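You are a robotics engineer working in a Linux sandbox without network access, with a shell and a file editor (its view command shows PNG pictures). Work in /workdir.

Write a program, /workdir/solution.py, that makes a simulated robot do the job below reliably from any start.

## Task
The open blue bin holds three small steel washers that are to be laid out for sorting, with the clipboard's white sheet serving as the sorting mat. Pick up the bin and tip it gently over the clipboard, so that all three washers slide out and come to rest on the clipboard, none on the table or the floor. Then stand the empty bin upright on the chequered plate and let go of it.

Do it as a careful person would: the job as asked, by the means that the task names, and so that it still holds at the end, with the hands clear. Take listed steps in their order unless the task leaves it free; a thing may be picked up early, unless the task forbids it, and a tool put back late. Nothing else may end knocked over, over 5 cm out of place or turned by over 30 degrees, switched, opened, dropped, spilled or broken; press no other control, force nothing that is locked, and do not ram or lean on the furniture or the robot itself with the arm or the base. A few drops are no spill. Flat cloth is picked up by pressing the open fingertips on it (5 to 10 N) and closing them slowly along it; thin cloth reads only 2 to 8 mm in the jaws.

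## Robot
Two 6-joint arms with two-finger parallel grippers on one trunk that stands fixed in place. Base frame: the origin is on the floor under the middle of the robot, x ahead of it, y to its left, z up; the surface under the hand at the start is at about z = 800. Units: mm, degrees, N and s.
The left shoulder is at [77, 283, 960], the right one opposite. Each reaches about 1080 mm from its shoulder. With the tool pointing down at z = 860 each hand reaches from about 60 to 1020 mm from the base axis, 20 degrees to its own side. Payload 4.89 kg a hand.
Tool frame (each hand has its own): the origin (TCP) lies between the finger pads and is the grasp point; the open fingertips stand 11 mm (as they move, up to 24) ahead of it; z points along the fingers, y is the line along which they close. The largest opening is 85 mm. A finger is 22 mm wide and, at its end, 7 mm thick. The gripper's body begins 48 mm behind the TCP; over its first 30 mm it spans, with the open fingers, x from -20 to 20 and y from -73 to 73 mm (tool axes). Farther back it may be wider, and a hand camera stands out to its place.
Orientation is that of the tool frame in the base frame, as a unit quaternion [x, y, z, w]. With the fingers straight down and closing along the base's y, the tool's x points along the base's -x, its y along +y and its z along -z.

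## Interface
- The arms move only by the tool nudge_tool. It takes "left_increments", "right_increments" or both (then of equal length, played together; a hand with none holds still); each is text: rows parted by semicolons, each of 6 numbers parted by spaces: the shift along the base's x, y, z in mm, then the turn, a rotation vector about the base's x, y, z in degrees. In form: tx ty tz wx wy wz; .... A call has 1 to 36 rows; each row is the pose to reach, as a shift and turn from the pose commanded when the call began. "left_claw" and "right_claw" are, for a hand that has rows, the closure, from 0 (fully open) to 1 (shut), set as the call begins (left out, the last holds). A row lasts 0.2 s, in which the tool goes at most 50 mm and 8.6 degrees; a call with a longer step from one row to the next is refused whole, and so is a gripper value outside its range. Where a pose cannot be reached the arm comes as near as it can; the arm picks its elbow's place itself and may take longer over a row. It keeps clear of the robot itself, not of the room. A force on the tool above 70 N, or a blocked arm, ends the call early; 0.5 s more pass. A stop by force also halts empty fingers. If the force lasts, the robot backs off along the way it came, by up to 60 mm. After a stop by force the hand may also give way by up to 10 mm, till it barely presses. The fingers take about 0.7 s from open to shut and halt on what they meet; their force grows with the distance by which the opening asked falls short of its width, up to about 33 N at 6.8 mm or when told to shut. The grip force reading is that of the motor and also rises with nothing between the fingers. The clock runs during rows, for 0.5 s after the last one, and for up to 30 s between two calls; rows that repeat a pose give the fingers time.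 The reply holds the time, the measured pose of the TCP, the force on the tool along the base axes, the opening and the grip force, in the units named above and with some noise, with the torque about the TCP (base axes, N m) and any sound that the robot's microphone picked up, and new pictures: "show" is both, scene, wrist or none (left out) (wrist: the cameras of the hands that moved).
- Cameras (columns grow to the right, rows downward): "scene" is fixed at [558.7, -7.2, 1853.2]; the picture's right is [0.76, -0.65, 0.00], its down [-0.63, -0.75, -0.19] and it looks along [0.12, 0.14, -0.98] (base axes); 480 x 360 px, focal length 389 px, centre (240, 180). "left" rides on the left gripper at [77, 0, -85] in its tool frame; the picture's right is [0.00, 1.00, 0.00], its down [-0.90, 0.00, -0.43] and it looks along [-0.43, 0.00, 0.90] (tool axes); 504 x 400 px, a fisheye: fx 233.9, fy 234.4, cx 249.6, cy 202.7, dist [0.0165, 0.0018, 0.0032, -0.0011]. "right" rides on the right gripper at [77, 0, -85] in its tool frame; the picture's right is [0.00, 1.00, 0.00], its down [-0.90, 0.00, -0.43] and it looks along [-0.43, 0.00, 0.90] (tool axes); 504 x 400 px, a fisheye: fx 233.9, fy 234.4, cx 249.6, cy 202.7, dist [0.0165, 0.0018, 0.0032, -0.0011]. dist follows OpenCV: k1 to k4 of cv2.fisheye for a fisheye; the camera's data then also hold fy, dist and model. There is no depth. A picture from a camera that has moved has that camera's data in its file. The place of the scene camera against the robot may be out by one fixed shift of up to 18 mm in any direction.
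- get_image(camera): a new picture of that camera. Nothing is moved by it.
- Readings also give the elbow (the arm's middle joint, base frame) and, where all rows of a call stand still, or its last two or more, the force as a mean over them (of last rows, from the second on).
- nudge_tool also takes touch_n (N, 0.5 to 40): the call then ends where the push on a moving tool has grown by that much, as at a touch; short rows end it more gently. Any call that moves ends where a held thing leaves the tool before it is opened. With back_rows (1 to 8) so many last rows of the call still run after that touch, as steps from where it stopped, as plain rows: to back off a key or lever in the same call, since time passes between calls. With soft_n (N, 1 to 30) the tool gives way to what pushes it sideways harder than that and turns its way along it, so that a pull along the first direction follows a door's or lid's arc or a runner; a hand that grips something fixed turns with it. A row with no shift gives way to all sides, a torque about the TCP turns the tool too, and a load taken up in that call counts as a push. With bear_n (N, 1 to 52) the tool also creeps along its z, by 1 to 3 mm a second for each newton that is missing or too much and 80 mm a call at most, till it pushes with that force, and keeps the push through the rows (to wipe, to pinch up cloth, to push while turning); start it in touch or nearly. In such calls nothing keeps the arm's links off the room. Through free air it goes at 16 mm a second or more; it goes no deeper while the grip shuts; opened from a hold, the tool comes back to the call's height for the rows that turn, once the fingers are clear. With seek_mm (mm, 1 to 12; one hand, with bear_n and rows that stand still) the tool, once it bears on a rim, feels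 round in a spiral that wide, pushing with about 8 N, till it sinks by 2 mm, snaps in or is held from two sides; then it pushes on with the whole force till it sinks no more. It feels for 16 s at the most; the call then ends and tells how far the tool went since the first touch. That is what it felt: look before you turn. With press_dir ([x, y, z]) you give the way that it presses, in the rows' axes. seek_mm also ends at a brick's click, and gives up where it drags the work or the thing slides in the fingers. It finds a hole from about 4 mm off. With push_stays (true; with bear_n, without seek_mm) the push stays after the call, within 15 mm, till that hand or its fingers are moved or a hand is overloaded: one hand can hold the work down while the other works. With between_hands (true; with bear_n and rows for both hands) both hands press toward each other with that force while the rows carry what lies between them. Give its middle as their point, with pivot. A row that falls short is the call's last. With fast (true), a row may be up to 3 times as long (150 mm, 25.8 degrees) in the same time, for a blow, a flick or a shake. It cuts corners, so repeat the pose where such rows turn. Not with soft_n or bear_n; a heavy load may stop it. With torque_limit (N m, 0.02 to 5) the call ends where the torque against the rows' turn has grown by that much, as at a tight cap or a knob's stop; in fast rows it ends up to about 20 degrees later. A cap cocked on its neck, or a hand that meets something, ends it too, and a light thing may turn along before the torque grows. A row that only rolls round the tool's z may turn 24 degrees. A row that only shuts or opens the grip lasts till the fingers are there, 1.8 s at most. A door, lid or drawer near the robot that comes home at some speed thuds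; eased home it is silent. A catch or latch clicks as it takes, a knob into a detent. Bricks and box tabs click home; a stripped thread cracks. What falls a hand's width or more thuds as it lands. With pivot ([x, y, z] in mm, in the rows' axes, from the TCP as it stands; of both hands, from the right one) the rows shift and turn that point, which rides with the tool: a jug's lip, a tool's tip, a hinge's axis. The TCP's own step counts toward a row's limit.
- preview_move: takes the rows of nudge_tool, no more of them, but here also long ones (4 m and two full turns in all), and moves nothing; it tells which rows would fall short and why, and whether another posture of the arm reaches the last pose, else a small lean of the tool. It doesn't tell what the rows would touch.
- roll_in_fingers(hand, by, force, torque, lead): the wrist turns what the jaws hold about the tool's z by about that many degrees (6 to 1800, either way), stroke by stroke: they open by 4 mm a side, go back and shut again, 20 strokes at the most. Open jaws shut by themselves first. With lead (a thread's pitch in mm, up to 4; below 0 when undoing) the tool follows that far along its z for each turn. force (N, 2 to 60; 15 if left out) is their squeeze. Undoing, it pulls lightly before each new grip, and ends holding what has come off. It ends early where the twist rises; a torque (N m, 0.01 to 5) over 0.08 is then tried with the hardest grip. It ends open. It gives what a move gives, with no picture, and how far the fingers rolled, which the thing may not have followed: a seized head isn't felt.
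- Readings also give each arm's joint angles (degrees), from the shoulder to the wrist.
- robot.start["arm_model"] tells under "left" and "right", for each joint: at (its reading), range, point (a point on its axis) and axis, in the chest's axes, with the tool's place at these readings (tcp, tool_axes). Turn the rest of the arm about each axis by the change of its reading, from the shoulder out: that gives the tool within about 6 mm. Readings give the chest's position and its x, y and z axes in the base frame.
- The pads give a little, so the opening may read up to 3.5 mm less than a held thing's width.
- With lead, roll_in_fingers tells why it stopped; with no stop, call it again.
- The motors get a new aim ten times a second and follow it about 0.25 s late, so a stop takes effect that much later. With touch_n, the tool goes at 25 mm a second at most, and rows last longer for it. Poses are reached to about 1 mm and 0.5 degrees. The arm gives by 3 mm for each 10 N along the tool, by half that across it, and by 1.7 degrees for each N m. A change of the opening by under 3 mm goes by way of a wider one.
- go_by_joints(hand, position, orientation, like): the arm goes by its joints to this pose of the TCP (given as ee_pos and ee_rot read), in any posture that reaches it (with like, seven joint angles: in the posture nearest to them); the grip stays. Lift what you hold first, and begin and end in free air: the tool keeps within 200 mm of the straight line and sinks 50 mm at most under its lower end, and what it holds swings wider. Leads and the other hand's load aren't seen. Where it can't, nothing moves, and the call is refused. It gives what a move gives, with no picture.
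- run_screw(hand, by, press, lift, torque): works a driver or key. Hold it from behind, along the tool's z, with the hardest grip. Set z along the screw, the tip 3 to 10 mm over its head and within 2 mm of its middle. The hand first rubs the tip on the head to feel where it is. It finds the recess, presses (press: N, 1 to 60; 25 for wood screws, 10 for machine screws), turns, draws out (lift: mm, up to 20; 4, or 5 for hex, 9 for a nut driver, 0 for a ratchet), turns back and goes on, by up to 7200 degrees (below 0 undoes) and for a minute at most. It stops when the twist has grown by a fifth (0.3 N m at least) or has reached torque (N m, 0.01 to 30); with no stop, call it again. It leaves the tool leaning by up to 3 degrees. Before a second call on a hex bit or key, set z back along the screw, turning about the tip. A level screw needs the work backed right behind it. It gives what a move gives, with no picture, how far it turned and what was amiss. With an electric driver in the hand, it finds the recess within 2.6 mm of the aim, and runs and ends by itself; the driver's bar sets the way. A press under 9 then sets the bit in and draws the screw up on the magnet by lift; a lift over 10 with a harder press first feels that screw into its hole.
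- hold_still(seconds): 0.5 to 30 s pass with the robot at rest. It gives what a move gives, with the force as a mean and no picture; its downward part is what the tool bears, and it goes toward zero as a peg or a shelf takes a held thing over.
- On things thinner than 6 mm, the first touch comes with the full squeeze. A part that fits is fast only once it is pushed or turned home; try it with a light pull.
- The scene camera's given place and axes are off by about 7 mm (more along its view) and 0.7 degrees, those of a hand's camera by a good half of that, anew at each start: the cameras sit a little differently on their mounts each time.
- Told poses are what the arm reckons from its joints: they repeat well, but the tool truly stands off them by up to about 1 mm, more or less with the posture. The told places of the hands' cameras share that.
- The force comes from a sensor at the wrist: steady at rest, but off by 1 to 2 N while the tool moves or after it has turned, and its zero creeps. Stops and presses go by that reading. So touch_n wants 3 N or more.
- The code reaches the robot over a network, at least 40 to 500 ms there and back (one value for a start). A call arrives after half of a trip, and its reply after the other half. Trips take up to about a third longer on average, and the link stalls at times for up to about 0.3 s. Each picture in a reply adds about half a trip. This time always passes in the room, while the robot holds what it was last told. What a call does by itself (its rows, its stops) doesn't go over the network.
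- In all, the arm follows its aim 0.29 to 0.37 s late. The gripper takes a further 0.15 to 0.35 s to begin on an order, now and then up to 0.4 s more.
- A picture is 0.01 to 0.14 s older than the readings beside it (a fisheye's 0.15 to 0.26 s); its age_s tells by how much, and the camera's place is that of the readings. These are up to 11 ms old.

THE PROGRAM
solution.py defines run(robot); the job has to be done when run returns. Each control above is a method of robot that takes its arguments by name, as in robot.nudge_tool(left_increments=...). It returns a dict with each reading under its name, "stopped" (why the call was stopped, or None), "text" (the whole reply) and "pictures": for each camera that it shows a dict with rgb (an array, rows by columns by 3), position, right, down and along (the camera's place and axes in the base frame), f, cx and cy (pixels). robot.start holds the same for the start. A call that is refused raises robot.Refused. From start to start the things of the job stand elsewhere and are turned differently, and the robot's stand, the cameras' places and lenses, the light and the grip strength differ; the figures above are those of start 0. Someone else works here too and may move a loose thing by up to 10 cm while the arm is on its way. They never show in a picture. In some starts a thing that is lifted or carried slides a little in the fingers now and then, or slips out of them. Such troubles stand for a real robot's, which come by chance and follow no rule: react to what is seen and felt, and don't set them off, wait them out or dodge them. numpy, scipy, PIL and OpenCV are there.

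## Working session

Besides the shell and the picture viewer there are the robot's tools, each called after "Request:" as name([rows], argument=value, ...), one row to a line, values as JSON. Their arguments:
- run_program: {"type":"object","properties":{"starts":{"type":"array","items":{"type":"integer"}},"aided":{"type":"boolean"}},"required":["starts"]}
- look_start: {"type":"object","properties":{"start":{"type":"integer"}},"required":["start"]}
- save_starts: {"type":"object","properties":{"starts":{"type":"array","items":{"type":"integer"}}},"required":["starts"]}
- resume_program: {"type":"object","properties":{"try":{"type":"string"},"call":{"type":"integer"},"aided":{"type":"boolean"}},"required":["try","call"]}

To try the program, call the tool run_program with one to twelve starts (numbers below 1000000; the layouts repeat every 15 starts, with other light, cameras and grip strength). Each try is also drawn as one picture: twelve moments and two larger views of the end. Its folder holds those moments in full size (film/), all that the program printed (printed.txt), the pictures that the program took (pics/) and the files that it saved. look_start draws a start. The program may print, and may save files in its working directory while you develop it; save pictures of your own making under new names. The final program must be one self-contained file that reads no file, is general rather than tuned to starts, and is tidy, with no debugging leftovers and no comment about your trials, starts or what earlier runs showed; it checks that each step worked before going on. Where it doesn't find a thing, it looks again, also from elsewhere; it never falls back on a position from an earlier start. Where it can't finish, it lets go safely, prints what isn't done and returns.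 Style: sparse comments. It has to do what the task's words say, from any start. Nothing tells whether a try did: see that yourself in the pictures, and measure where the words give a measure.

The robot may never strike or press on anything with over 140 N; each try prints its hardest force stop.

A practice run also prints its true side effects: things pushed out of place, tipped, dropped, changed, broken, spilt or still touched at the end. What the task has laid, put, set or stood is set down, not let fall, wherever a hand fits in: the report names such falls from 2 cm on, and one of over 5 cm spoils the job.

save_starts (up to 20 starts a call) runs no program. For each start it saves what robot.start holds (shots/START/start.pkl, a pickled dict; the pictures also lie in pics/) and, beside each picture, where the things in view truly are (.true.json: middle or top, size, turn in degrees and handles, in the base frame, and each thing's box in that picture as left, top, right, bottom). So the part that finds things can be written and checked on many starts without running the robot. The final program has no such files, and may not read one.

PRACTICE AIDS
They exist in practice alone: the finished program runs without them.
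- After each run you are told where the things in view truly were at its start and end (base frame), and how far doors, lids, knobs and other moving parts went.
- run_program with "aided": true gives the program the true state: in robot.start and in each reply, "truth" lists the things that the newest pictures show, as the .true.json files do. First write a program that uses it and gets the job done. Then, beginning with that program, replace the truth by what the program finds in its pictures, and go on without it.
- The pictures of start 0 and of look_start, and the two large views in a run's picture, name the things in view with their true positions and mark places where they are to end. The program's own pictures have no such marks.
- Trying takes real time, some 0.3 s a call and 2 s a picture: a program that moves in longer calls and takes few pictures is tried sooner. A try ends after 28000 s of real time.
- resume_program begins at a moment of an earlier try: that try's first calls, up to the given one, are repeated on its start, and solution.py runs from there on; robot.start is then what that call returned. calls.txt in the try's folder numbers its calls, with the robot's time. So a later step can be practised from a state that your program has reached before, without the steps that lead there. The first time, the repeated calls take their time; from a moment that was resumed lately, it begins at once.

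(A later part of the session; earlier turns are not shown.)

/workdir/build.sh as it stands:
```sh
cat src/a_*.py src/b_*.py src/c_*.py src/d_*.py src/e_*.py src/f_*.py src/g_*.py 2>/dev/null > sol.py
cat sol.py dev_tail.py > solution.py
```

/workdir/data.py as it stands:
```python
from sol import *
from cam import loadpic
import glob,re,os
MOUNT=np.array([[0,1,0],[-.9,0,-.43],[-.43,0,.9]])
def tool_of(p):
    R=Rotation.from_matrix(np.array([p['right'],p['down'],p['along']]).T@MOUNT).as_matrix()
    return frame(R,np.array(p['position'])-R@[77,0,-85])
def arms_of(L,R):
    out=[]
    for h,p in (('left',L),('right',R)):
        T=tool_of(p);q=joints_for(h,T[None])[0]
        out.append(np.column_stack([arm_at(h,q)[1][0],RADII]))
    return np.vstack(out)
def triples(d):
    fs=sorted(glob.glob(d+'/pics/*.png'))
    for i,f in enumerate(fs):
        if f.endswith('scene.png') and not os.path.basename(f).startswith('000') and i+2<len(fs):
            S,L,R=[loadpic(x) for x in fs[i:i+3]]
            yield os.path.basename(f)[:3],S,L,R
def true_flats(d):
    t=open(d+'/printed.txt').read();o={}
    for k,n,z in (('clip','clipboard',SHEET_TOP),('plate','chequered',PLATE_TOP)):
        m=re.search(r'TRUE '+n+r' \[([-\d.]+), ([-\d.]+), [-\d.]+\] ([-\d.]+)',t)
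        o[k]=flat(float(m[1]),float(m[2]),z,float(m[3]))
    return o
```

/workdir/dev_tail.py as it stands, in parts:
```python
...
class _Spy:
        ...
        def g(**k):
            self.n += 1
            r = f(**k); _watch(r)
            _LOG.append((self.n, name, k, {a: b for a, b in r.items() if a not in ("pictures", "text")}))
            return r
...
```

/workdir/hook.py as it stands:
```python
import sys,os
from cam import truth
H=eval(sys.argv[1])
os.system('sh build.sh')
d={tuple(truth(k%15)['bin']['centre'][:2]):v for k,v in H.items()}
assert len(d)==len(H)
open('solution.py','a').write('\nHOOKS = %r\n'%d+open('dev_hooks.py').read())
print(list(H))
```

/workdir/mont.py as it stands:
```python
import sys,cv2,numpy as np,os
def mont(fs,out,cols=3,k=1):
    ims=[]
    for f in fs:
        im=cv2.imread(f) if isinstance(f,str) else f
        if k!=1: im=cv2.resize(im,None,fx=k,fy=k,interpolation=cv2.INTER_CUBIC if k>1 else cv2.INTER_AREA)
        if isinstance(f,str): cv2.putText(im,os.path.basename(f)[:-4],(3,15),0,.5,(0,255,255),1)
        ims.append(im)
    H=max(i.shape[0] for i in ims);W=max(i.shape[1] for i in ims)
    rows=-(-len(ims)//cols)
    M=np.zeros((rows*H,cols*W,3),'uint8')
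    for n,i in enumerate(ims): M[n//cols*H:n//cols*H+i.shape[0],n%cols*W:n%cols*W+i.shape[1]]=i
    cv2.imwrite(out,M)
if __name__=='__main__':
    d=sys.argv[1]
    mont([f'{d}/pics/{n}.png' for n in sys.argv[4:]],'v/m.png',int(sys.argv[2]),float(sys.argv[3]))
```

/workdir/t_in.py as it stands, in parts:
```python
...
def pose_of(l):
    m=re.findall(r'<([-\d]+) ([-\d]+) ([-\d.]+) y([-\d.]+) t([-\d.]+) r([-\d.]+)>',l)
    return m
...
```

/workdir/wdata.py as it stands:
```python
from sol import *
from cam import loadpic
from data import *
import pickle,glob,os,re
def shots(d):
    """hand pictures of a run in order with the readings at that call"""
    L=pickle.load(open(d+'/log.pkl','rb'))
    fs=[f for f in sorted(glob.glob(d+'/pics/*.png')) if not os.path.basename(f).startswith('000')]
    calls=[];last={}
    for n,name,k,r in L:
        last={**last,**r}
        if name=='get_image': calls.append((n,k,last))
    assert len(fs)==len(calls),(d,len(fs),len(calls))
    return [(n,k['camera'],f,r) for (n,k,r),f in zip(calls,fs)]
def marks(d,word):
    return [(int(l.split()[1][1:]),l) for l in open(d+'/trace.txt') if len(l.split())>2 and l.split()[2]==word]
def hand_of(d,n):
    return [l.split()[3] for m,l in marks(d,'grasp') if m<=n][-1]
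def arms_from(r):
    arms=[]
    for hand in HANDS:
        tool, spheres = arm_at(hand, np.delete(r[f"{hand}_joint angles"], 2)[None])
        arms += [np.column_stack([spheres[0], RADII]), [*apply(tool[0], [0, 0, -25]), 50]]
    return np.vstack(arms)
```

```bash
cd /workdir && python3 summ.py 020; grep -E "grasp|stuck" runs/020_start62/trace.txt | cut -c1-150; python3 hook.py "{60:('reverse',170),61:('leftover',104),47:('droptilt',76),63:('turned',-120),49:('droptilt',100),65:('leftover',110),66:('reverse',-150),67:('dropcarry',(False,.5)),68:('turned',170),56:('dropcarry',(True,.4)),72:('turned',-90),74:('droptilt',100)}"
```

```text
020_start62 down T -0.65 z894.20 low T 798.1 REGRASP@44.8 down T 0.74 z893.50 w3/119 [t2 x-3 z-5 r-2] low T 824.3 W3
  0.0 #0 grasp left <-40 72 93.7 y-180.0 t142.0 r0.0> <780 -42 800.1 y0.4 t0.0 r-0.0> <626 196 y-3> <1118 280 y80> [1124.5, 583.5]
 44.8 #18 regrasp
 44.8 #21 grasp left <-40 72 93.7 y-180.0 t142.0 r0.0> <779 -42 800.0 y70.1 t0.0 r-0.0> <626 200 y-3> <1114 280 y80> [1124.5, 583.5]
[60, 61, 47, 63, 49, 65, 66, 67, 68, 56, 72, 74]
```

Request:
run_program(starts=[60,61,47,63,49,65,66,67,68,56,72,74], aided=true)

```text
start 60: the program ran to its end; ended at 121 s after 72 calls; force stops 0; side effects: none; picture: runs/021_start60/film.png
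truly, at the start (base frame, mm): parts bin middle [730.0, -119.0, 862.0], turned 90.0 degrees; clipboard middle [579.0, 144.0, 809.0], turned 5.0 degrees; washer middle [745.0, -139.0, 805.0], turned -90.0 degrees; washer middle [730.0, -99.0, 805.0], turned -90.0 degrees; washer middle [710.0, -129.0, 805.0], turned -90.0 degrees; chequered calibration plate middle [960.0, 193.0, 810.0], turned 49.0 degrees
truly, at the end (base frame, mm): parts bin middle [952.0, 189.0, 882.0], turned -41.0 degrees; clipboard middle [579.0, 144.0, 809.0], turned 5.0 degrees; washer middle [610.0, 136.0, 806.0], turned -20.0 degrees; washer middle [558.0, 133.0, 806.0], turned 16.0 degrees; washer middle [583.0, 140.0, 806.0], turned 8.0 degrees; chequered calibration plate middle [960.0, 193.0, 810.0], turned 49.0 degrees

start 61: the program ran to its end; ended at 91 s after 65 calls; force stops 0; side effects: none; picture: runs/021_start61/film.png
truly, at the start (base frame, mm): parts bin middle [730.0, -271.0, 862.0], turned 90.0 degrees; clipboard middle [581.0, 13.0, 809.0], turned 0.0 degrees; washer middle [745.0, -291.0, 805.0], turned -90.0 degrees; washer middle [730.0, -251.0, 805.0], turned -90.0 degrees; washer middle [710.0, -281.0, 805.0], turned -90.0 degrees; chequered calibration plate middle [914.0, 101.0, 810.0], turned -26.0 degrees
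truly, at the end (base frame, mm): parts bin middle [924.0, 103.0, 882.0], turned 156.0 degrees; clipboard middle [581.0, 13.0, 809.0], turned 0.0 degrees; washer middle [1016.0, 168.0, 825.0], turned 116.0 degrees; washer middle [568.0, -17.0, 806.0], turned -2.0 degrees; washer middle [592.0, -24.0, 806.0], turned -2.0 degrees; chequered calibration plate middle [914.0, 101.0, 810.0], turned -26.0 degrees; camera swivel middle [530.0, -681.0, 1404.0], turned to -0.0 degrees (shut -75.0, open 30.0); depth camera middle [549.0, -670.0, 1475.0], turned to 20.0 degrees (shut 0.0, open 35.0); upper clamp knob middle [589.0, -646.0, 1109.0], turned to 0.0 degrees (shut 0.0, open 180.0)
truly, parts that move: camera swivel turns from -75 (shut) to 30 (open) degrees: -0 at the start, -0 to -0 on the way, -0 at the end; depth camera turns from 0 (shut) to 35 (open) degrees: 20 at the start, 20 to 20 on the way, 20 at the end; upper clamp knob turns from 0 (shut) to 180 (open) degrees: 0 at the start, 0 to 0 on the way, 0 at the end
Not confirmed: only 2 of 3 washers were seen on the clipboard.

start 47: the program ran to its end; ended at 320 s after 196 calls; force stops 0; side effects: none; picture: runs/021_start47/film.png
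truly, at the start (base frame, mm): parts bin middle [780.0, -39.0, 862.0], turned 90.0 degrees; clipboard middle [626.0, 208.0, 809.0], turned -3.0 degrees; washer middle [795.0, -59.0, 805.0], turned -90.0 degrees; washer middle [780.0, -19.0, 805.0], turned -90.0 degrees; washer middle [760.0, -49.0, 805.0], turned -90.0 degrees; chequered calibration plate middle [1116.0, 286.0, 810.0], turned 80.0 degrees
truly, at the end (base frame, mm): parts bin middle [1112.0, 275.0, 882.0], turned 125.0 degrees; clipboard middle [626.0, 208.0, 809.0], turned -3.0 degrees; washer middle [655.0, 174.0, 806.0], turned -12.0 degrees; washer middle [602.0, 208.0, 806.0], turned 15.0 degrees; washer middle [631.0, 216.0, 806.0], turned 21.0 degrees; chequered calibration plate middle [1116.0, 286.0, 810.0], turned 80.0 degrees; camera swivel middle [580.0, -681.0, 1404.0], turned to -0.0 degrees (shut -75.0, open 30.0); depth camera middle [599.0, -670.0, 1475.0], turned to 20.0 degrees (shut 0.0, open 35.0); upper clamp knob middle [639.0, -646.0, 1109.0], turned to 0.0 degrees (shut 0.0, open 180.0)
truly, parts that move: camera swivel turns from -75 (shut) to 30 (open) degrees: -0 at the start, -0 to -0 on the way, -0 at the end; depth camera turns from 0 (shut) to 35 (open) degrees: 20 at the start, 20 to 20 on the way, 20 at the end; upper clamp knob turns from 0 (shut) to 180 (open) degrees: 0 at the start, 0 to 0 on the way, 0 at the end

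start 63: the program ran to its end; ended at 117 s after 65 calls; force stops 0; side effects: none; picture: runs/021_start63/film.png
truly, at the start (base frame, mm): parts bin middle [680.0, -375.0, 862.0], turned 90.0 degrees; clipboard middle [570.0, -35.0, 809.0], turned 6.0 degrees; washer middle [695.0, -395.0, 805.0], turned -90.0 degrees; washer middle [680.0, -355.0, 805.0], turned -90.0 degrees; washer middle [660.0, -385.0, 805.0], turned -90.0 degrees; chequered calibration plate middle [856.0, 47.0, 810.0], turned -19.0 degrees
truly, at the end (base frame, mm): parts bin middle [848.0, 45.0, 882.0], turned 71.0 degrees; clipboard middle [570.0, -35.0, 809.0], turned 6.0 degrees; washer middle [526.0, -51.0, 806.0], turned 120.0 degrees; washer middle [595.0, -65.0, 806.0], turned -151.0 degrees; washer middle [566.0, -74.0, 806.0], turned -180.0 degrees; chequered calibration plate middle [856.0, 47.0, 810.0], turned -19.0 degrees

start 49: the program ran to its end; ended at 296 s after 160 calls; force stops 0; side effects: none; picture: runs/021_start49/film.png
truly, at the start (base frame, mm): parts bin middle [828.0, -140.0, 862.0], turned 90.0 degrees; clipboard middle [629.0, 187.0, 809.0], turned -126.0 degrees; washer middle [843.0, -160.0, 805.0], turned -90.0 degrees; washer middle [828.0, -120.0, 805.0], turned -90.0 degrees; washer middle [808.0, -150.0, 805.0], turned -90.0 degrees; chequered calibration plate middle [1093.0, 244.0, 810.0], turned 141.0 degrees
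truly, at the end (base frame, mm): parts bin middle [1091.0, 244.0, 882.0], turned 113.0 degrees; clipboard middle [629.0, 187.0, 809.0], turned -126.0 degrees; washer middle [595.0, 255.0, 806.0], turned 2.0 degrees; washer middle [592.0, 175.0, 806.0], turned 60.0 degrees; washer middle [581.0, 180.0, 808.0], turned -11.0 degrees; chequered calibration plate middle [1093.0, 244.0, 810.0], turned 142.0 degrees; camera swivel middle [530.0, -731.0, 1404.0], turned to -0.0 degrees (shut -75.0, open 30.0)
truly, parts that move: camera swivel turns from -75 (shut) to 30 (open) degrees: -0 at the start, -0 to -0 on the way, -0 at the end

start 65: the program ran to its end; ended at 83 s after 50 calls; force stops 0; side effects: none; picture: runs/021_start65/film.png
truly, at the start (base frame, mm): parts bin middle [680.0, -261.0, 862.0], turned 90.0 degrees; clipboard middle [623.0, 70.0, 809.0], turned 140.0 degrees; washer middle [695.0, -281.0, 805.0], turned -90.0 degrees; washer middle [680.0, -241.0, 805.0], turned -90.0 degrees; washer middle [660.0, -271.0, 805.0], turned -90.0 degrees; chequered calibration plate middle [937.0, 171.0, 810.0], turned 103.0 degrees; upper clamp knob middle [539.0, -646.0, 1109.0], turned to 0.0 degrees (shut 0.0, open 180.0)
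truly, at the end (base frame, mm): parts bin middle [926.0, 177.0, 882.0], turned 102.0 degrees; clipboard middle [623.0, 70.0, 809.0], turned 140.0 degrees; washer middle [665.0, 102.0, 806.0], turned 1.0 degrees; washer middle [636.0, 110.0, 806.0], turned -59.0 degrees; washer middle [612.0, 116.0, 806.0], turned 151.0 degrees; chequered calibration plate middle [937.0, 171.0, 810.0], turned 103.0 degrees; camera swivel middle [480.0, -681.0, 1404.0], turned to -0.0 degrees (shut -75.0, open 30.0); upper clamp knob middle [539.0, -646.0, 1109.0], turned to 0.0 degrees (shut 0.0, open 180.0); depth camera middle [499.0, -670.0, 1475.0], turned to 20.0 degrees (shut 0.0, open 35.0)
truly, parts that move: upper clamp knob turns from 0 (shut) to 180 (open) degrees: 0 at the start, 0 to 0 on the way, 0 at the end; camera swivel turns from -75 (shut) to 30 (open) degrees: -0 at the start, -0 to -0 on the way, -0 at the end; depth camera turns from 0 (shut) to 35 (open) degrees: 20 at the start, 20 to 20 on the way, 20 at the end

start 66: the program ran to its end; ended at 122 s after 72 calls; force stops 0; side effects: none; picture: runs/021_start66/film.png
truly, at the start (base frame, mm): parts bin middle [730.0, -170.0, 862.0], turned 90.0 degrees; clipboard middle [630.0, 143.0, 809.0], turned 54.0 degrees; washer middle [745.0, -190.0, 805.0], turned -90.0 degrees; washer middle [730.0, -150.0, 805.0], turned -90.0 degrees; washer middle [710.0, -180.0, 805.0], turned -90.0 degrees; chequered calibration plate middle [988.0, 108.0, 810.0], turned 20.0 degrees
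truly, at the end (base frame, mm): parts bin middle [974.0, 106.0, 882.0], turned -40.0 degrees; clipboard middle [630.0, 143.0, 809.0], turned 54.0 degrees; washer middle [679.0, 131.0, 806.0], turned -15.0 degrees; washer middle [629.0, 129.0, 806.0], turned 4.0 degrees; washer middle [654.0, 131.0, 806.0], turned 54.0 degrees; chequered calibration plate middle [988.0, 108.0, 810.0], turned 20.0 degrees; camera swivel middle [530.0, -731.0, 1404.0], turned to -0.0 degrees (shut -75.0, open 30.0)
truly, parts that move: camera swivel turns from -75 (shut) to 30 (open) degrees: -0 at the start, -0 to -0 on the way, -0 at the end

start 67: the program ran to its end; ended at 103 s after 65 calls; force stops 0; side effects: none; picture: runs/021_start67/film.png
truly, at the start (base frame, mm): parts bin middle [745.0, -190.0, 862.0], turned 90.0 degrees; clipboard middle [555.0, 94.0, 809.0], turned -19.0 degrees; washer middle [760.0, -210.0, 805.0], turned -90.0 degrees; washer middle [745.0, -170.0, 805.0], turned -90.0 degrees; washer middle [725.0, -200.0, 805.0], turned -90.0 degrees; chequered calibration plate middle [879.0, 312.0, 810.0], turned 77.0 degrees
truly, at the end (base frame, mm): parts bin middle [880.0, 319.0, 882.0], turned 168.0 degrees; clipboard middle [555.0, 94.0, 809.0], turned -19.0 degrees; washer middle [572.0, 56.0, 806.0], turned -35.0 degrees; washer middle [527.0, 84.0, 806.0], turned -32.0 degrees; washer middle [547.0, 62.0, 806.0], turned 2.0 degrees; chequered calibration plate middle [879.0, 312.0, 810.0], turned 77.0 degrees

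start 68: the program ran to its end; ended at 117 s after 66 calls; force stops 0; side effects: none; picture: runs/021_start68/film.png
truly, at the start (base frame, mm): parts bin middle [730.0, -231.0, 862.0], turned 90.0 degrees; clipboard middle [604.0, 112.0, 809.0], turned 17.0 degrees; washer middle [745.0, -251.0, 805.0], turned -90.0 degrees; washer middle [730.0, -211.0, 805.0], turned -90.0 degrees; washer middle [710.0, -241.0, 805.0], turned -90.0 degrees; chequered calibration plate middle [1028.0, 34.0, 810.0], turned -98.0 degrees
truly, at the end (base frame, mm): parts bin middle [1016.0, 35.0, 882.0], turned 172.0 degrees; clipboard middle [604.0, 112.0, 809.0], turned 17.0 degrees; washer middle [628.0, 118.0, 806.0], turned 19.0 degrees; washer middle [597.0, 77.0, 806.0], turned 51.0 degrees; washer middle [619.0, 92.0, 806.0], turned 80.0 degrees; chequered calibration plate middle [1028.0, 34.0, 810.0], turned -98.0 degrees; camera swivel middle [530.0, -731.0, 1404.0], turned to -0.0 degrees (shut -75.0, open 30.0)
truly, parts that move: camera swivel turns from -75 (shut) to 30 (open) degrees: -0 at the start, -0 to -0 on the way, -0 at the end

start 56: the program ran to its end; ended at 115 s after 69 calls; force stops 0; side effects: none; picture: runs/021_start56/film.png
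truly, at the start (base frame, mm): parts bin middle [780.0, -9.0, 862.0], turned 90.0 degrees; clipboard middle [693.0, 473.0, 809.0], turned 41.0 degrees; washer middle [795.0, -29.0, 805.0], turned -90.0 degrees; washer middle [780.0, 11.0, 805.0], turned -90.0 degrees; washer middle [760.0, -19.0, 805.0], turned -90.0 degrees; chequered calibration plate middle [1073.0, 341.0, 810.0], turned 88.0 degrees
truly, at the end (base frame, mm): parts bin middle [1074.0, 343.0, 882.0], turned 149.0 degrees; clipboard middle [693.0, 473.0, 809.0], turned 41.0 degrees; washer middle [727.0, 496.0, 806.0], turned 44.0 degrees; washer middle [695.0, 456.0, 806.0], turned 19.0 degrees; washer middle [715.0, 471.0, 806.0], turned 73.0 degrees; chequered calibration plate middle [1073.0, 341.0, 810.0], turned 88.0 degrees; camera swivel middle [580.0, -681.0, 1404.0], turned to -0.0 degrees (shut -75.0, open 30.0); depth camera middle [599.0, -670.0, 1475.0], turned to 20.0 degrees (shut 0.0, open 35.0); upper clamp knob middle [639.0, -646.0, 1109.0], turned to 0.0 degrees (shut 0.0, open 180.0)
truly, parts that move: upper clamp knob turns from 0 (shut) to 180 (open) degrees: 0 at the start, 0 to 0 on the way, 0 at the end; camera swivel turns from -75 (shut) to 30 (open) degrees: -0 at the start, -0 to -0 on the way, -0 at the end; depth camera turns from 0 (shut) to 35 (open) degrees: 20 at the start, 20 to 20 on the way, 20 at the end

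start 72: the program ran to its end; ended at 105 s after 66 calls; force stops 0; side effects: none; picture: runs/021_start72/film.png
truly, at the start (base frame, mm): parts bin middle [670.0, 187.0, 862.0], turned -90.0 degrees; clipboard middle [659.0, -232.0, 809.0], turned -115.0 degrees; washer middle [655.0, 207.0, 805.0], turned 90.0 degrees; washer middle [670.0, 167.0, 805.0], turned 90.0 degrees; washer middle [690.0, 197.0, 805.0], turned 90.0 degrees; chequered calibration plate middle [349.0, 22.0, 810.0], turned -89.0 degrees; yellow cylinder middle [330.0, -453.0, 896.0], turned 90.0 degrees
truly, at the end (base frame, mm): parts bin middle [355.0, 22.0, 882.0], turned -179.0 degrees; clipboard middle [659.0, -232.0, 809.0], turned -115.0 degrees; washer middle [662.0, -247.0, 806.0], turned -59.0 degrees; washer middle [641.0, -197.0, 806.0], turned -20.0 degrees; washer middle [655.0, -217.0, 806.0], turned 2.0 degrees; chequered calibration plate middle [349.0, 22.0, 810.0], turned -89.0 degrees; yellow cylinder middle [330.0, -453.0, 896.0], turned 90.0 degrees

start 74: the program ran to its end; ended at 138 s after 81 calls; force stops 0; side effects: none; picture: runs/021_start74/film.png
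truly, at the start (base frame, mm): parts bin middle [730.0, -53.0, 862.0], turned 90.0 degrees; clipboard middle [601.0, 203.0, 809.0], turned -14.0 degrees; washer middle [745.0, -73.0, 805.0], turned -90.0 degrees; washer middle [730.0, -33.0, 805.0], turned -90.0 degrees; washer middle [710.0, -63.0, 805.0], turned -90.0 degrees; chequered calibration plate middle [927.0, 401.0, 810.0], turned -178.0 degrees
truly, at the end (base frame, mm): parts bin middle [933.0, 399.0, 882.0], turned -162.0 degrees; clipboard middle [601.0, 203.0, 809.0], turned -14.0 degrees; washer middle [604.0, 185.0, 806.0], turned 14.0 degrees; washer middle [561.0, 175.0, 806.0], turned 14.0 degrees; washer middle [580.0, 197.0, 806.0], turned 48.0 degrees; chequered calibration plate middle [927.0, 401.0, 810.0], turned -178.0 degrees; camera swivel middle [530.0, -681.0, 1404.0], turned to -0.0 degrees (shut -75.0, open 30.0); depth camera middle [549.0, -670.0, 1475.0], turned to 20.0 degrees (shut 0.0, open 35.0); upper clamp knob middle [589.0, -646.0, 1109.0], turned to 0.0 degrees (shut 0.0, open 180.0)
truly, parts that move: upper clamp knob turns from 0 (shut) to 180 (open) degrees: 0 at the start, 0 to 0 on the way, 0 at the end; camera swivel turns from -75 (shut) to 30 (open) degrees: -0 at the start, -0 to -0 on the way, -0 at the end; depth camera turns from 0 (shut) to 35 (open) degrees: 20 at the start, 20 to 20 on the way, 20 at the end
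```

```bash
cd /workdir; python3 summ.py 021; grep -nE "in bin|washers" runs/021_start61/trace.txt; echo; cut -c1-150 runs/021_start47/trace.txt | grep -vE "track|travel|refit" | sed -n 10,120p
```

```text
021_start47 down T -1.92 z894.10 low T 801.6 REGRASP@36.1 down T -0.88 z894.00 low T 800.6 REGRASP@60.0 down T -0.64 z894.30 [t3 x+0 z+6 r-3] [t76 x-31 z+2 r+0] [t105 x+1 z+4 r+15] [t67 x+8 z+1 r+10] w0/105 [t95 x-4 z-3 r+8] w0/95 low T 802.1 REGRASP@145.4 down T -1.60 z893.90 low T 801.1 REGRASP@172.7 down T -1.32 z893.70 low T 802.4 REGRASP@195.6 down T -1.49 z893.70 REGRASP@221.2 down T 0.07 z894.10 w1/118 [t120 x+0 z+1 r+4] [t71 x+0 z+1 r+5] w1/120 [t2 x+0 z+5 r-3] [t4 x-1 z+6 r-4] low T 820.0 W3
021_start49 down T -2.55 z894.60 REGRASP@66.4 down T -3.10 z902.00 low T 802.7 REGRASP@115.4 down T -0.78 z893.60 w2/120 w2/125 low T 799.7 REGRASP@203.0 down T 0.09 z893.30 low T 800.0 REGRASP@232.6 down T -1.69 z895.10 low T 821.5 W3
021_start56 down T 0.94 z893.70 [t1 x+0 z+7 r-1] [t114 x-2 z-0 r+5] [t73 x+2 z+2 r+3] w3/114 [t4 x-1 z+0 r+4] REGRASP@74.4 down T -5.54 z897.90 [t1 x-2 z+5 r-0] low T 825.5 W3
021_start60 down T 1.48 z893.80 w4/119 low T 801.1 REGRASP@75.3 down T 4.81 z895.50 low T 818.3 W4
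021_start61 down T 0.96 z894.50 w2/104 w2/104 low T 821.9 W2
021_start63 down T 4.03 z894.40 low T 800.2 REGRASP@44.8 down T 1.97 z893.00 [t2 x+2 z+5 r+1] [t70 x-1 z+1 r+6] w3/120 low T 818.5 W3
021_start65 down T 1.12 z893.90 w3/110 low T 819.9 W3
021_start66 down T 8.44 z894.20 w3/119 low T 800.6 REGRASP@74.6 down T -7.18 z894.00 [t2 x-6 z-1 r+1] low T 823.5 W3
021_start67 down T 0.06 z894.00 OUT REGRASP@38.7 down T -0.65 z900.40 w3/119 low T 820.9 W3
021_start68 down T -0.32 z894.00 low T 800.8 REGRASP@45.4 down T 3.85 z898.20 w3/119 low T 820.9 W3
021_start72 down T 2.80 z893.90 q0.67 low T 800.4 REGRASP@37.6 down T 8.03 z893.90 w3/120 low T 816.2 W3
021_start74 down T 6.09 z894.20 REGRASP@63.9 down T -0.73 z896.10 w3/118 low T 820.8 W3
35: 46.5 #30 washers 2 103.73
40: 54.2 #34 washers 2 103.52
43: 57.4 #36 in bin False

 24.1 #8 closed 1.00 <781 -40 801.1 y-0.2 t0.3 r0.0> <-42 73 93.2 y-179.8 t141.8 r0.3> 3.10
           TRUE parts bin [779.0, -37.0, 883.0] 90.0 3
 26.4 #12 hold 0.98 <780 -33 822.1 y-0.0 t2.6 r2.6> <-43 72 129.3 y179.9 t141.3 r1.8>
           TRUE parts bin [779.0, -38.0, 863.0] 90.0 0
 31.7 #14 stopped stopped in row 10 (left hand): the force on the tool changed by as much as was asked; the commanded 
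 31.7 #14 lowered True <783 -37 801.6 y-0.2 t0.6 r-0.3>
 36.1 #16 regrasp
 36.1 #19 grasp left <-40 72 93.7 y-180.0 t142.0 r0.0> <783 -37 801.6 y-0.2 t0.6 r-0.3> <622 204 y-3> <1110 284 y80> [1140.6, 592.5]
 45.9 #22 down True -0.88 894.00
 48.7 #25 closed 1.00 <780 -37 800.7 y0.1 t0.3 r-0.1> <-42 72 93.9 y-179.7 t141.8 r0.3> 3.10
           TRUE parts bin [776.0, -33.0, 868.0] 91.0 4
 50.9 #29 hold 0.93 <777 -28 806.2 y0.9 t3.8 r3.7> <-39 73 143.4 y179.4 t141.1 r3.1>
           TRUE parts bin [775.0, -33.0, 863.0] 91.0 0
 55.3 #31 stopped stopped in row 6 (left hand): the force on the tool changed by as much as was asked; the commanded p
 55.3 #31 lowered True <779 -31 800.6 y1.0 t0.4 r-0.2>
 60.0 #33 regrasp
 60.0 #36 grasp left <-40 72 93.7 y-180.0 t142.0 r0.0> <779 -31 800.6 y1.0 t0.4 r-0.2> <622 204 y-3> <1110 284 y80> [1140.6, 592.5]
 69.4 #39 down True -0.64 894.30
 72.4 #42 closed 1.00 <777 -32 800.4 y1.2 t0.3 r-0.2> <-42 72 94.2 y-179.8 t141.5 r0.2> 3.10
           TRUE parts bin [775.0, -30.0, 920.0] 91.0 3
 74.7 #46 hold 1.00 <777 -27 858.4 y1.3 t2.2 r2.2> <-42 72 94.4 y179.8 t141.8 r1.5>
 74.7 #46 to sheet 5.06 (91.34 [-0.0, 0.0, -0.0])
           TRUE parts bin [694.0, 66.0, 916.0] 139.0 3
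 78.9 #48 hold 1.00 <691 65 854.3 y48.8 t3.1 r-0.2> <-42 71 100.9 y179.7 t138.8 r1.5>
           TRUE parts bin [624.0, 158.0, 923.0] -179.0 1
 82.0 #52 hold 1.00 <619 158 861.1 y91.1 t0.6 r0.5> <-42 69 100.5 y179.9 t138.6 r1.8>
           TRUE parts bin [626.0, 133.0, 967.0] -178.0 39
 87.0 #56 hold 0.95 <623 93 917.6 y91.8 t39.5 r0.4> <-42 69 101.4 y179.4 t138.7 r1.9>
           TRUE parts bin [626.0, 129.0, 964.0] -179.0 76
DROP NOW
           TRUE parts bin [623.0, 132.0, 931.0] -179.0 76
           TRUE parts bin [626.0, 133.0, 931.0] -179.0 76
GAP 2.7
100.8 #64 hold 0.96 <622 72 916.9 y90.9 t76.0 r0.5> <-73 69 103.9 y178.9 t138.7 r2.4>
           TRUE parts bin [626.0, 215.0, 934.0] -178.0 104
111.3 #67 hold 0.99 <623 154 948.9 y91.9 t104.7 r0.2> <-72 69 107.5 y179.2 t153.3 r2.1>
           TRUE parts bin [626.0, 134.0, 975.0] -178.0 67
114.9 #70 hold 0.99 <622 76 951.9 y91.3 t66.7 r1.4> <-64 71 108.5 y178.5 t162.8 r3.0>
114.9 #70 washers 0 104.70
           TRUE parts bin [626.0, 183.0, 934.0] -177.0 96
121.5 #72 hold 0.99 <620 122 935.7 y90.4 t94.9 r-0.6> <-68 69 105.3 y179.4 t170.4 r4.1>
           TRUE parts bin [628.0, 123.0, 978.0] -176.0 75
124.8 #75 hold 0.89 <625 62 959.5 y92.0 t75.3 r-0.1> <-67 69 108.3 y179.6 t171.6 r3.4>
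124.8 #75 washers 0 95.33
           TRUE parts bin [627.0, 148.0, 925.0] -179.0 2
128.4 #77 hold 1.00 <623 147 863.8 y91.4 t0.5 r-0.4> <-63 70 107.2 y179.5 t171.9 r3.2>
128.4 #77 in bin False
128.4 #80 hold 0.98 <623 148 862.7 y91.3 t0.8 r-0.6> <-63 70 108.9 y179.6 t172.3 r3.0>
           TRUE parts bin [708.0, 44.0, 924.0] 133.0 1
133.1 #82 hold 1.00 <704 46 862.1 y43.5 t0.3 r0.2> <-64 71 108.1 y179.8 t171.5 r2.9>
           TRUE parts bin [776.0, -48.0, 925.0] 90.0 1
136.2 #84 hold 0.97 <776 -46 863.1 y-0.2 t0.3 r0.1> <-64 72 107.5 y179.8 t171.6 r2.9>
           TRUE parts bin [776.0, -48.0, 863.0] 90.0 1
141.1 #85 stopped stopped in row 19 (left hand): the force on the tool changed by as much as was asked; the commanded 
141.1 #85 lowered True <776 -45 802.1 y-0.2 t0.2 r0.2>
145.4 #87 regrasp
145.4 #90 grasp left <-40 72 93.7 y-180.0 t142.0 r0.0> <776 -45 802.1 y-0.2 t0.2 r0.2> <622 204 y-3> <1114 272 y80> [1140.6, 592.5]
157.9 #93 down True -1.60 893.90
160.7 #96 closed 1.00 <779 -46 800.5 y0.0 t0.2 r0.1> <-42 72 93.7 y-179.9 t142.0 r0.4> 3.10
           TRUE parts bin [775.0, -45.0, 883.0] 90.0 3
163.2 #100 hold 0.98 <777 -42 821.9 y0.0 t2.3 r2.3> <-42 72 129.9 y179.8 t141.4 r1.8>
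           TRUE parts bin [775.0, -46.0, 863.0] 90.0 0
168.2 #102 stopped stopped in row 9 (left hand): the force on the tool changed by as much as was asked; the commanded p
168.2 #102 lowered True <779 -45 801.1 y0.2 t0.4 r-0.2>
172.7 #104 regrasp
172.7 #107 grasp left <-40 72 93.7 y-180.0 t142.0 r0.0> <779 -45 801.1 y0.2 t0.4 r-0.2> <622 204 y-3> <1110 284 y80> [1140.6, 592.5]
182.0 #110 down True -1.32 893.70
184.8 #113 closed 1.00 <778 -44 800.4 y0.5 t0.3 r-0.0> <-43 72 93.5 y-179.9 t142.0 r0.2> 3.10
           TRUE parts bin [769.0, -44.0, 866.0] 90.0 3
187.0 #117 hold 1.00 <770 -38 805.0 y0.3 t4.2 r4.2> <-35 76 145.2 y-179.7 t141.9 r3.9>
           TRUE parts bin [769.0, -43.0, 863.0] 90.0 0
191.1 #119 stopped stopped in row 5 (left hand): the force on the tool changed by as much as was asked; the commanded p
191.1 #119 lowered True <769 -41 802.4 y0.2 t1.2 r1.2>
195.6 #121 regrasp
195.6 #124 grasp left <-40 72 93.7 y-180.0 t142.0 r0.0> <769 -41 802.4 y0.2 t1.2 r1.2> <622 204 y-3> <1110 284 y80> [1140.6, 592.5]
205.7 #127 down True -1.49 893.70
           TRUE parts bin [770.0, -41.0, 863.0] 90.0 0
208.7 #130 closed 1.00 <771 -40 800.5 y-0.1 t0.3 r0.0> <-42 72 93.5 y-179.9 t142.1 r0.1> 3.10
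221.2 #134 regrasp
221.2 #137 find bin 0.98 <769 -51 793.8 y0.7 t0.9 r-0.9>
221.2 #137 grasp left <-40 72 93.7 y-180.0 t142.0 r0.0> <769 -51 793.8 y0.7 t0.9 r-0.9> <622 196 y-3> <1114 276 y80> [1140.6, 592.5]
240.9 #142 down True 0.07 894.10
244.0 #145 closed 1.00 <772 -41 800.2 y0.8 t0.2 r-0.1> <-42 72 94.3 y-179.9 t141.7 r0.2> 3.10
           TRUE parts bin [770.0, -41.0, 921.0] 91.0 3
246.2 #149 hold 1.00 <772 -38 858.9 y0.8 t2.0 r2.0> <-43 72 94.0 y179.9 t141.8 r1.5>
246.2 #149 to sheet 5.07 (90.80 [-0.0, 0.0, -0.0])
           TRUE parts bin [692.0, 62.0, 924.0] 138.0 0
250.7 #151 hold 1.00 <691 64 861.5 y48.1 t0.5 r-0.5> <-41 71 94.9 y179.9 t141.7 r1.5>
           TRUE parts bin [623.0, 157.0, 921.0] -179.0 1
253.7 #155 hold 1.00 <619 156 859.0 y90.7 t1.4 r0.4> <-41 69 96.8 y179.8 t140.3 r1.8>
           TRUE parts bin [625.0, 133.0, 966.0] -179.0 39
259.0 #159 hold 1.00 <622 93 916.4 y91.4 t40.1 r0.2> <-42 69 97.6 y179.5 t139.9 r1.7>
           TRUE parts bin [626.0, 129.0, 966.0] -180.0 75
263.9 #163 hold 0.96 <623 67 947.8 y90.6 t75.7 r-0.1> <-43 69 98.6 y179.5 t140.0 r1.5>
           TRUE parts bin [625.0, 206.0, 947.0] -179.0 118
271.9 #165 hold 0.98 <623 149 975.9 y91.0 t118.4 r0.2> <-42 69 98.3 y179.2 t140.9 r1.5>
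           TRUE parts bin [625.0, 125.0, 978.0] -180.0 75
274.9 #167 hold 0.96 <622 63 960.9 y90.5 t76.0 r-0.3> <-43 69 98.5 y179.5 t141.2 r1.6>
274.9 #167 washers 1 118.43
           TRUE parts bin [624.0, 215.0, 942.0] -179.0 120
282.9 #169 hold 0.97 <622 159 971.8 y90.7 t120.4 r0.9> <-43 70 99.1 y179.3 t145.5 r1.3>
           TRUE parts bin [625.0, 127.0, 976.0] -180.0 71
286.2 #171 hold 1.00 <623 67 954.4 y90.5 t71.4 r-0.3> <-43 70 100.4 y179.5 t150.4 r1.6>
286.2 #171 washers 1 120.37
           TRUE parts bin [625.0, 148.0, 918.0] -179.0 2
289.6 #173 hold 1.00 <620 146 854.5 y90.5 t2.5 r0.6> <-43 69 105.4 y179.8 t147.7 r2.0>
289.6 #173 in bin False
289.6 #176 hold 1.00 <621 146 854.5 y90.6 t2.5 r0.6> <-43 69 105.2 y179.7 t147.7 r2.0>
289.6 #176 to plate 4.16 <1110 276 y35>
           TRUE parts bin [788.0, 190.0, 925.0] 162.0 0
293.5 #178 hold 1.00 <785 191 862.5 y72.1 t0.1 r-0.0> <-43 70 104.6 y179.7 t147.8 r2.0>
```

```bash
cd /workdir && cut -c1-150 runs/021_start49/trace.txt | grep -E "in bin|washers|regrasp|grasp|stuck|recount|to plate"; python3 - <<'E'
from wdata import *
from mont import mont
ims=[]
for d,n in (('runs/021_start61',36),('runs/021_start47',77),('runs/021_start47',167)):
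    S=shots(d)
    k=[s for s in S if s[0]==n][0]
    ims.append(cv2.imread(k[2]))
mont(ims,'v/m.png',3)
L=pickle.load(open('runs/021_start47/log.pkl','rb'))
for n,name,k,r in L:
    if name=='nudge_tool' and (5<=n<=14 or 22<=n<=31 or 40<=n<=44 or 128<=n<=132): print(n,round(r['time'],1),k.get('left_claw'),len(k.get('left_increments','').split(';')),np.round(r['left_ee_pos'],0),r['left_finger_gap'],r['left_grip_force'],r['left_contact_force'],(r['stopped'] or '')[:60], r.get('sound'))
print(L[8][3].keys())
E
```

```text
  0.0 #0 grasp left <-40 -72 93.7 y-180.0 t142.0 r0.0> <825 -144 y0> <622 188 y-126> <1094 244 y142> [1151.5, 475.5]
 66.4 #34 regrasp
 66.4 #37 stuck 89.75 <825 -144 y0>
 66.4 #37 grasp right <20 -72 88.6 y-0.0 t150.0 r0.0> <810 57 808.9 y160.1 t4.3 r-1.2> <622 188 y-126> <1090 240 y142> [1151.5, 475.5]
115.4 #60 regrasp
115.4 #63 stuck 44.36 <825 -144 y0>
115.4 #63 grasp right <-15 -72 93.7 y-180.0 t142.0 r0.0> <825 -144 802.7 y-29.8 t0.3 r0.3> <626 188 y-125> <1090 240 y142> [1151.5, 475.5]
170.1 #92 washers 2 119.55
181.3 #96 washers 2 125.27
185.0 #98 in bin False
185.0 #101 to plate inf None
203.0 #108 regrasp
203.0 #111 stuck 80.67 <825 -144 y0>
203.0 #111 grasp right <-15 72 93.7 y-180.0 t142.0 r0.0> <826 -142 799.7 y-30.1 t0.8 r0.5> <626 188 y-125> <1094 240 y142> [1151.5, 475.5]
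219.1 #121 to plate inf None
232.6 #126 regrasp
232.6 #129 grasp left <-15 72 93.7 y-180.0 t142.0 r0.0> <826 -145 800.0 y0.5 t0.5 r-0.4> <626 188 y-126> <1098 244 y142> [1151.5, 475.5]
263.9 #142 to plate 4.01 <1098 248 y22>
289.8 #156 recount 20 3
5 21.3 None 24 [739.  33. 894.] 51.2 0.0 [-0.4, 0.1, 0.0] stopped in row 22 (left hand): the force on the tool changed None
7 24.1 1.0 4 [740.  33. 894.] 3.1 17.0 [0.3, -1.4, -0.3]  None
9 26.4 None 5 [739.  34. 955.] 3.1 16.2 [-0.4, 0.2, -4.4]  None
13 28.4 None 1 [739.  34. 955.] 3.1 17.2 [-0.7, -0.3, -4.6]  None
14 31.7 None 11 [739.  36. 930.] 3.1 17.0 [-1.1, -0.5, -1.2] stopped in row 10 (left hand): the force on the tool changed None
22 45.9 None 23 [738.  35. 894.] 50.4 0.1 [0.9, -0.1, 0.8] stopped in row 21 (left hand): the force on the tool changed None
24 48.7 1.0 4 [738.  35. 895.] 3.1 17.6 [-0.7, 0.2, 1.5]  None
26 50.9 None 5 [738.  35. 954.] 3.1 17.1 [-0.2, -1.0, -2.2]  None
30 52.9 None 1 [738.  35. 955.] 3.1 16.7 [0.2, -0.1, -3.2]  None
31 55.3 None 7 [737.  41. 944.] 3.1 17.1 [-0.3, -0.3, -0.6] stopped in row 6 (left hand): the force on the tool changed  None
41 72.4 1.0 4 [733.  40. 894.] 3.1 16.8 [0.5, 0.1, 1.5]  None
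43 74.7 None 5 [733.  40. 956.] 3.1 16.4 [0.6, 0.5, -3.0]  None
129 208.7 1.0 4 [730.  32. 894.] 3.1 16.3 [-0.6, 0.5, 1.5]  None
131 211.2 None 5 [730.  32. 955.] 0.0 13.8 [-0.2, 0.0, -0.6]  None
132 212.1 None 7 [730.  32. 956.] 0.0 13.6 [0.1, -0.2, -0.7] stopped in row 2 (left hand): the held thing left the tool;  None
dict_keys(['stopped', 'time', 'left_ee_pos', 'left_ee_rot', 'left_contact_force', 'left_ft_torque', 'left_finger_gap', 'left_grip_force', 'left_joint angles', 'left_elbow', 'right_ee_pos', 'right_ee_rot', 'right_contact_force', 'right_ft_torque', 'right_finger_gap', 'right_grip_force', 'right_joint angles', 'right_elbow', "left joints allow a turn about the tool's z of", 'chest position', 'chest axes', 'truth'])
```

View /workdir/v/m.png

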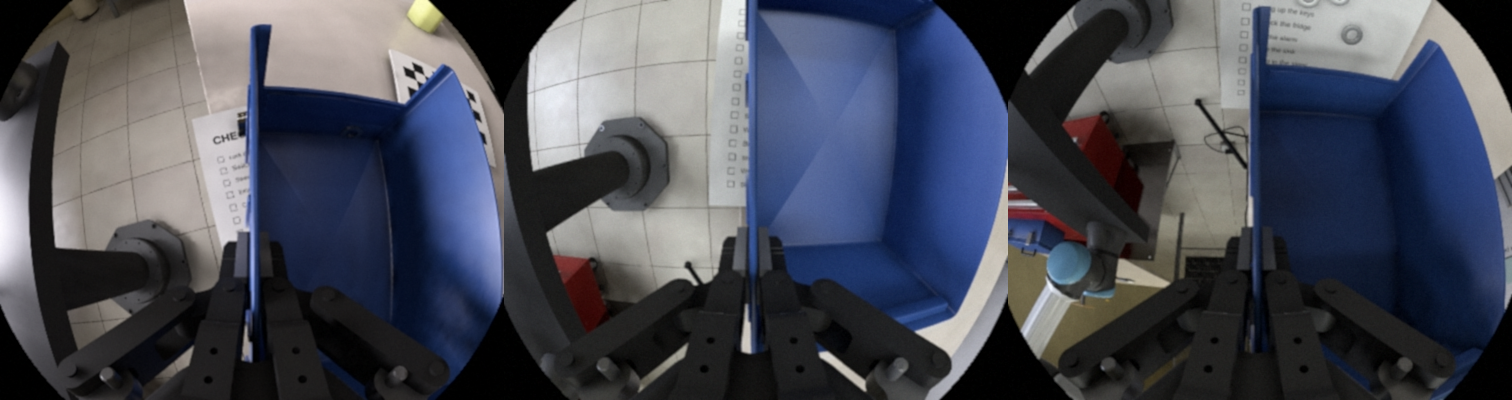

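```bash
cd /workdir && cat > t_lift.py <<'E'
from wdata import *
import sys
for d in sorted(glob.glob('runs/01[4-9]*')+glob.glob('runs/02*'),key=lambda d:(int(d.split('start')[1]),d)):
    L={n:(name,k,r) for n,name,k,r in pickle.load(open(d+'/log.pkl','rb'))}
    out=[]
    for n,l in marks(d,'closed'):
        h=hand_of(d,n);g=[float(x) for x in re.findall(r'<([-\d]+) ([-\d]+) ([-\d.]+) y([-\d.]+) t([-\d.]+)',l)[-1]]
        r=L[n-1][2]
        if n+1 not in L: continue
        r2=L[n+1][2]
        nx=[x for x in marks(d,'hold') if n<x[0]<=n+5]
        dz='OUT'
        if nx:
            g2=[float(x) for x in re.findall(r'<([-\d]+) ([-\d]+) ([-\d.]+) y([-\d.]+) t([-\d.]+)',nx[0][1])[-1]];dz='%+.0f'%(g2[2]-g[2])
        out.append('%s x%.0f z%.1f g%.1f F%.0f fz%+.1f>%s'%(h[0],g[0],r[h+'_ee_pos'][2],r[h+'_finger_gap'],r[h+'_grip_force'],r[h+'_contact_force'][2],dz))
    print(d[5:],' | '.join(out))
E
python3 t_lift.py
cat > t_in4.py <<'E'
from wdata import *
from mont import mont
import sys
ims=[]
for d in sorted(glob.glob(sys.argv[1])):
    S=shots(d)
    for n,l in marks(d,'hold'):
        m=re.findall(r'<([-\d]+) ([-\d]+) ([-\d.]+) y([-\d.]+) t([-\d.]+)',l)
        if len(m)>1 and 68<float(m[0][4])<80:
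            h=hand_of(d,n);k=[s for s in S if s[1]==h and s[0]<=n][-1]
            im=cv2.imread(k[2])[0:250,110:400].copy();cv2.putText(im,d[-2:]+' #%d'%n,(3,12),0,.5,(0,255,255),1);ims.append(im)
            if '61' not in d: break
mont(ims,'v/m.png',5)
E
python3 t_in4.py 'runs/021*'
```

```text
014_start10 l x-16 z894.5 g3.2 F40 fz+1.1>+7
015_start15 l x-19 z894.6 g3.1 F20 fz+0.6>+7
015_start16 l x-14 z894.1 g3.2 F17 fz-0.2>-4
015_start17 l x-19 z894.4 g3.1 F36 fz-0.2>+1
015_start18 l x-15 z894.6 g3.1 F19 fz+1.0>-0
015_start19 l x-41 z894.3 g3.2 F36 fz+1.0>-4 | l x-40 z894.1 g3.2 F37 fz-0.1>+0
015_start20 l x-18 z894.5 g3.2 F37 fz+1.9>-8
015_start21 l x-15 z893.5 g3.2 F31 fz+0.2>-5
015_start22 l x-16 z894.4 g3.3 F26 fz-0.1>-2
015_start23 l x-16 z893.6 g2.8 F37 fz+1.9>+6
015_start24 l x-41 z894.9 g3.1 F30 fz+0.6>+3
016_start25 l x-17 z893.9 g2.7 F36 fz+0.3>+3
015_start26 l x-17 z898.7 g3.1 F40 fz+3.0>-0
015_start27 l x-15 z893.9 g3.2 F22 fz+0.1>+48 | l x-16 z893.5 g3.2 F22 fz+0.2>+47 | l x-15 z894.0 g3.2 F22 fz+0.0>+0
017_start30 l x-17 z915.5 g3.2 F22 fz+1.9>-39 | l x-41 z916.4 g3.2 F22 fz+2.2>-1
017_start31 l x-14 z921.3 g2.9 F35 fz-0.3>-56 | r x-18 z894.5 g3.2 F36 fz+3.3>-7 | r x-16 z894.3 g3.2 F35 fz+1.0>+0 | r x-15 z894.2 g3.2 F36 fz+2.2>+1 | r x-15 z893.5 g3.2 F35 fz+0.5>-0 | r x-15 z893.6 g2.9 F36 fz+1.6>+1 | r x-15 z893.9 g3.2 F36 fz+0.4>-1 | r x-15 z894.2 g3.2 F36 fz+3.0>-0 | r x-16 z893.9 g3.2 F36 fz+1.3>+1 | r x-17 z894.4 g3.2 F35 fz+2.2>-0
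017_start32 l x-43 z899.2 g3.2 F31 fz+1.3>+6 | l x-42 z903.7 g3.2 F32 fz+1.6>+0
017_start33 l x-16 z894.3 g3.2 F20 fz+0.4>-2
017_start34 l x-40 z894.4 g3.2 F17 fz-0.5>-1
017_start35 l x-15 z893.1 g3.2 F21 fz+0.3>+8
017_start36 l x-17 z894.2 g3.2 F28 fz+0.9>OUT | l x-18 z895.9 g3.2 F28 fz+2.8>+1
017_start37 l x-17 z894.2 g2.9 F21 fz+0.6>+9 | l x-17 z900.4 g2.9 F20 fz+1.3>+1
017_start38 r x-47 z899.9 g3.6 F33 fz+3.3>-1 | r x-51 z905.9 g3.1 F33 fz+2.3>-2
017_start39 l x-42 z893.7 g3.2 F24 fz+0.6>+2
017_start43 l x-16 z894.4 g3.1 F17 fz+1.2>-0
017_start44 l x-15 z894.7 g3.2 F19 fz+0.6>+6
019_start45 l x-16 z894.5 g3.1 F31 fz+0.3>-8 | l x-15 z898.6 g3.1 F32 fz+0.1>+0
019_start46 l x-19 z896.2 g3.2 F35 fz+2.8>-2 | r x-17 z899.7 g3.2 F35 fz+0.4>+41 | r x-14 z894.4 g3.2 F35 fz+0.7>+7
019_start47 l x-42 z894.2 g3.1 F17 fz+1.0>+0 | r x-40 z901.6 g3.1 F17 fz+1.2>+19 | r x-41 z901.3 g3.1 F17 fz+1.3>+0 | r x-14 z896.8 g3.1 F17 fz+1.5>+0 | r x-16 z897.6 g3.1 F17 fz+1.2>+0 | r x-15 z897.0 g3.1 F17 fz+0.9>+1 | r x-14 z897.0 g3.1 F17 fz+0.6>+0 | r x-15 z897.1 g3.1 F16 fz+0.5>+0 | r x-15 z896.9 g3.1 F17 fz+1.3>+11 | r x-16 z897.1 g3.1 F17 fz+1.0>+0
021_start47 l x-42 z894.5 g3.1 F17 fz-0.3>+36 | l x-42 z894.7 g3.1 F18 fz+1.5>+50 | l x-42 z894.5 g3.1 F17 fz+1.5>+0 | l x-42 z894.4 g3.1 F17 fz+1.1>+36 | l x-43 z894.0 g3.1 F17 fz+1.0>+52 | l x-42 z894.2 g3.1 F16 fz+1.5>OUT | l x-42 z894.5 g3.1 F16 fz+0.8>-0
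018_start48 l x-42 z895.5 g3.2 F30 fz+3.1>-6
019_start49 l x-40 z894.8 g3.1 F20 fz+1.5>+0
021_start49 l x-39 z894.8 g3.1 F20 fz+1.0>+2 | r x21 z902.7 g3.1 F20 fz+2.4>+4 | r x-16 z893.7 g2.8 F20 fz-0.5>+3 | r x-15 z893.4 g3.1 F20 fz+0.7>-0 | l x-18 z895.4 g3.1 F20 fz+1.0>+1
019_start50 l x-17 z894.3 g3.3 F30 fz+0.8>+1 | l x-18 z899.9 g3.3 F30 fz+2.9>+1
019_start51 l x-17 z913.8 g3.2 F34 fz+0.5>+0
019_start52 l x-42 z921.8 g3.2 F28 fz-0.8>+0
019_start53 l x-17 z893.9 g3.2 F23 fz+0.2>-6
019_start54 l x-40 z894.2 g3.2 F19 fz+0.9>+1
019_start55 l x-19 z894.9 g3.0 F40 fz+3.6>+43 | l x-15 z894.8 g3.0 F40 fz+1.8>+54 | l x-19 z894.9 g3.3 F40 fz+0.2>+2 | l x-18 z920.0 g3.0 F40 fz-0.7>+10 | l x-15 z894.6 g3.0 F40 fz+0.8>+2
019_start56 l x-19 z893.7 g3.0 F19 fz+0.0>-2 | l x-19 z903.0 g3.0 F19 fz+1.9>OUT | l x-17 z894.1 g3.0 F19 fz+1.9>+1 | l x-16 z893.5 g3.0 F19 fz+0.7>-0 | l x-16 z893.3 g2.7 F18 fz+0.6>+1 | l x-17 z893.3 g3.0 F19 fz+1.0>+9 | l x-16 z893.3 g2.7 F18 fz-0.2>+1 | l x-18 z893.3 g3.0 F19 fz+0.3>+1 | l x-16 z893.5 g2.7 F18 fz-0.1>+1 | l x-16 z893.3 g2.7 F19 fz+0.8>+38
021_start56 l x-19 z894.1 g3.0 F19 fz+0.3>-2 | l x-16 z898.7 g3.0 F19 fz+1.6>+2
019_start57 l x-16 z893.9 g3.3 F33 fz+2.0>-4
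021_start60 l x-16 z894.5 g3.3 F17 fz+1.7>-4 | r x40 z896.4 g3.3 F16 fz+1.9>-4
021_start61 l x-14 z894.6 g2.8 F19 fz+0.0>+0
020_start62 l x-43 z895.4 g3.6 F21 fz+3.0>+1 | l x-40 z893.9 g3.2 F20 fz+1.2>-1
021_start63 l x-16 z894.9 g3.3 F37 fz+0.0>-4 | r x-18 z893.0 g2.9 F36 fz+0.5>-0
021_start65 l x-15 z893.9 g3.1 F20 fz+0.5>+0
021_start66 l x-14 z894.3 g3.2 F34 fz+0.3>-8 | r x15 z894.3 g3.2 F35 fz+0.4>+6
021_start67 l x-40 z894.4 g3.2 F34 fz-0.2>-1 | l x-40 z900.7 g2.8 F33 fz+0.5>-0
021_start68 l x-39 z894.3 g2.8 F39 fz-0.6>+1 | r x-40 z898.6 g3.1 F38 fz+1.2>-5
021_start72 l x-29 z893.9 g2.9 F38 fz-0.3>+6 | l x-15 z894.6 g3.1 F37 fz+0.9>+0
021_start74 l x-16 z894.5 g3.2 F22 fz+1.5>-6 | l x-15 z896.8 g3.2 F22 fz+2.0>+0
```

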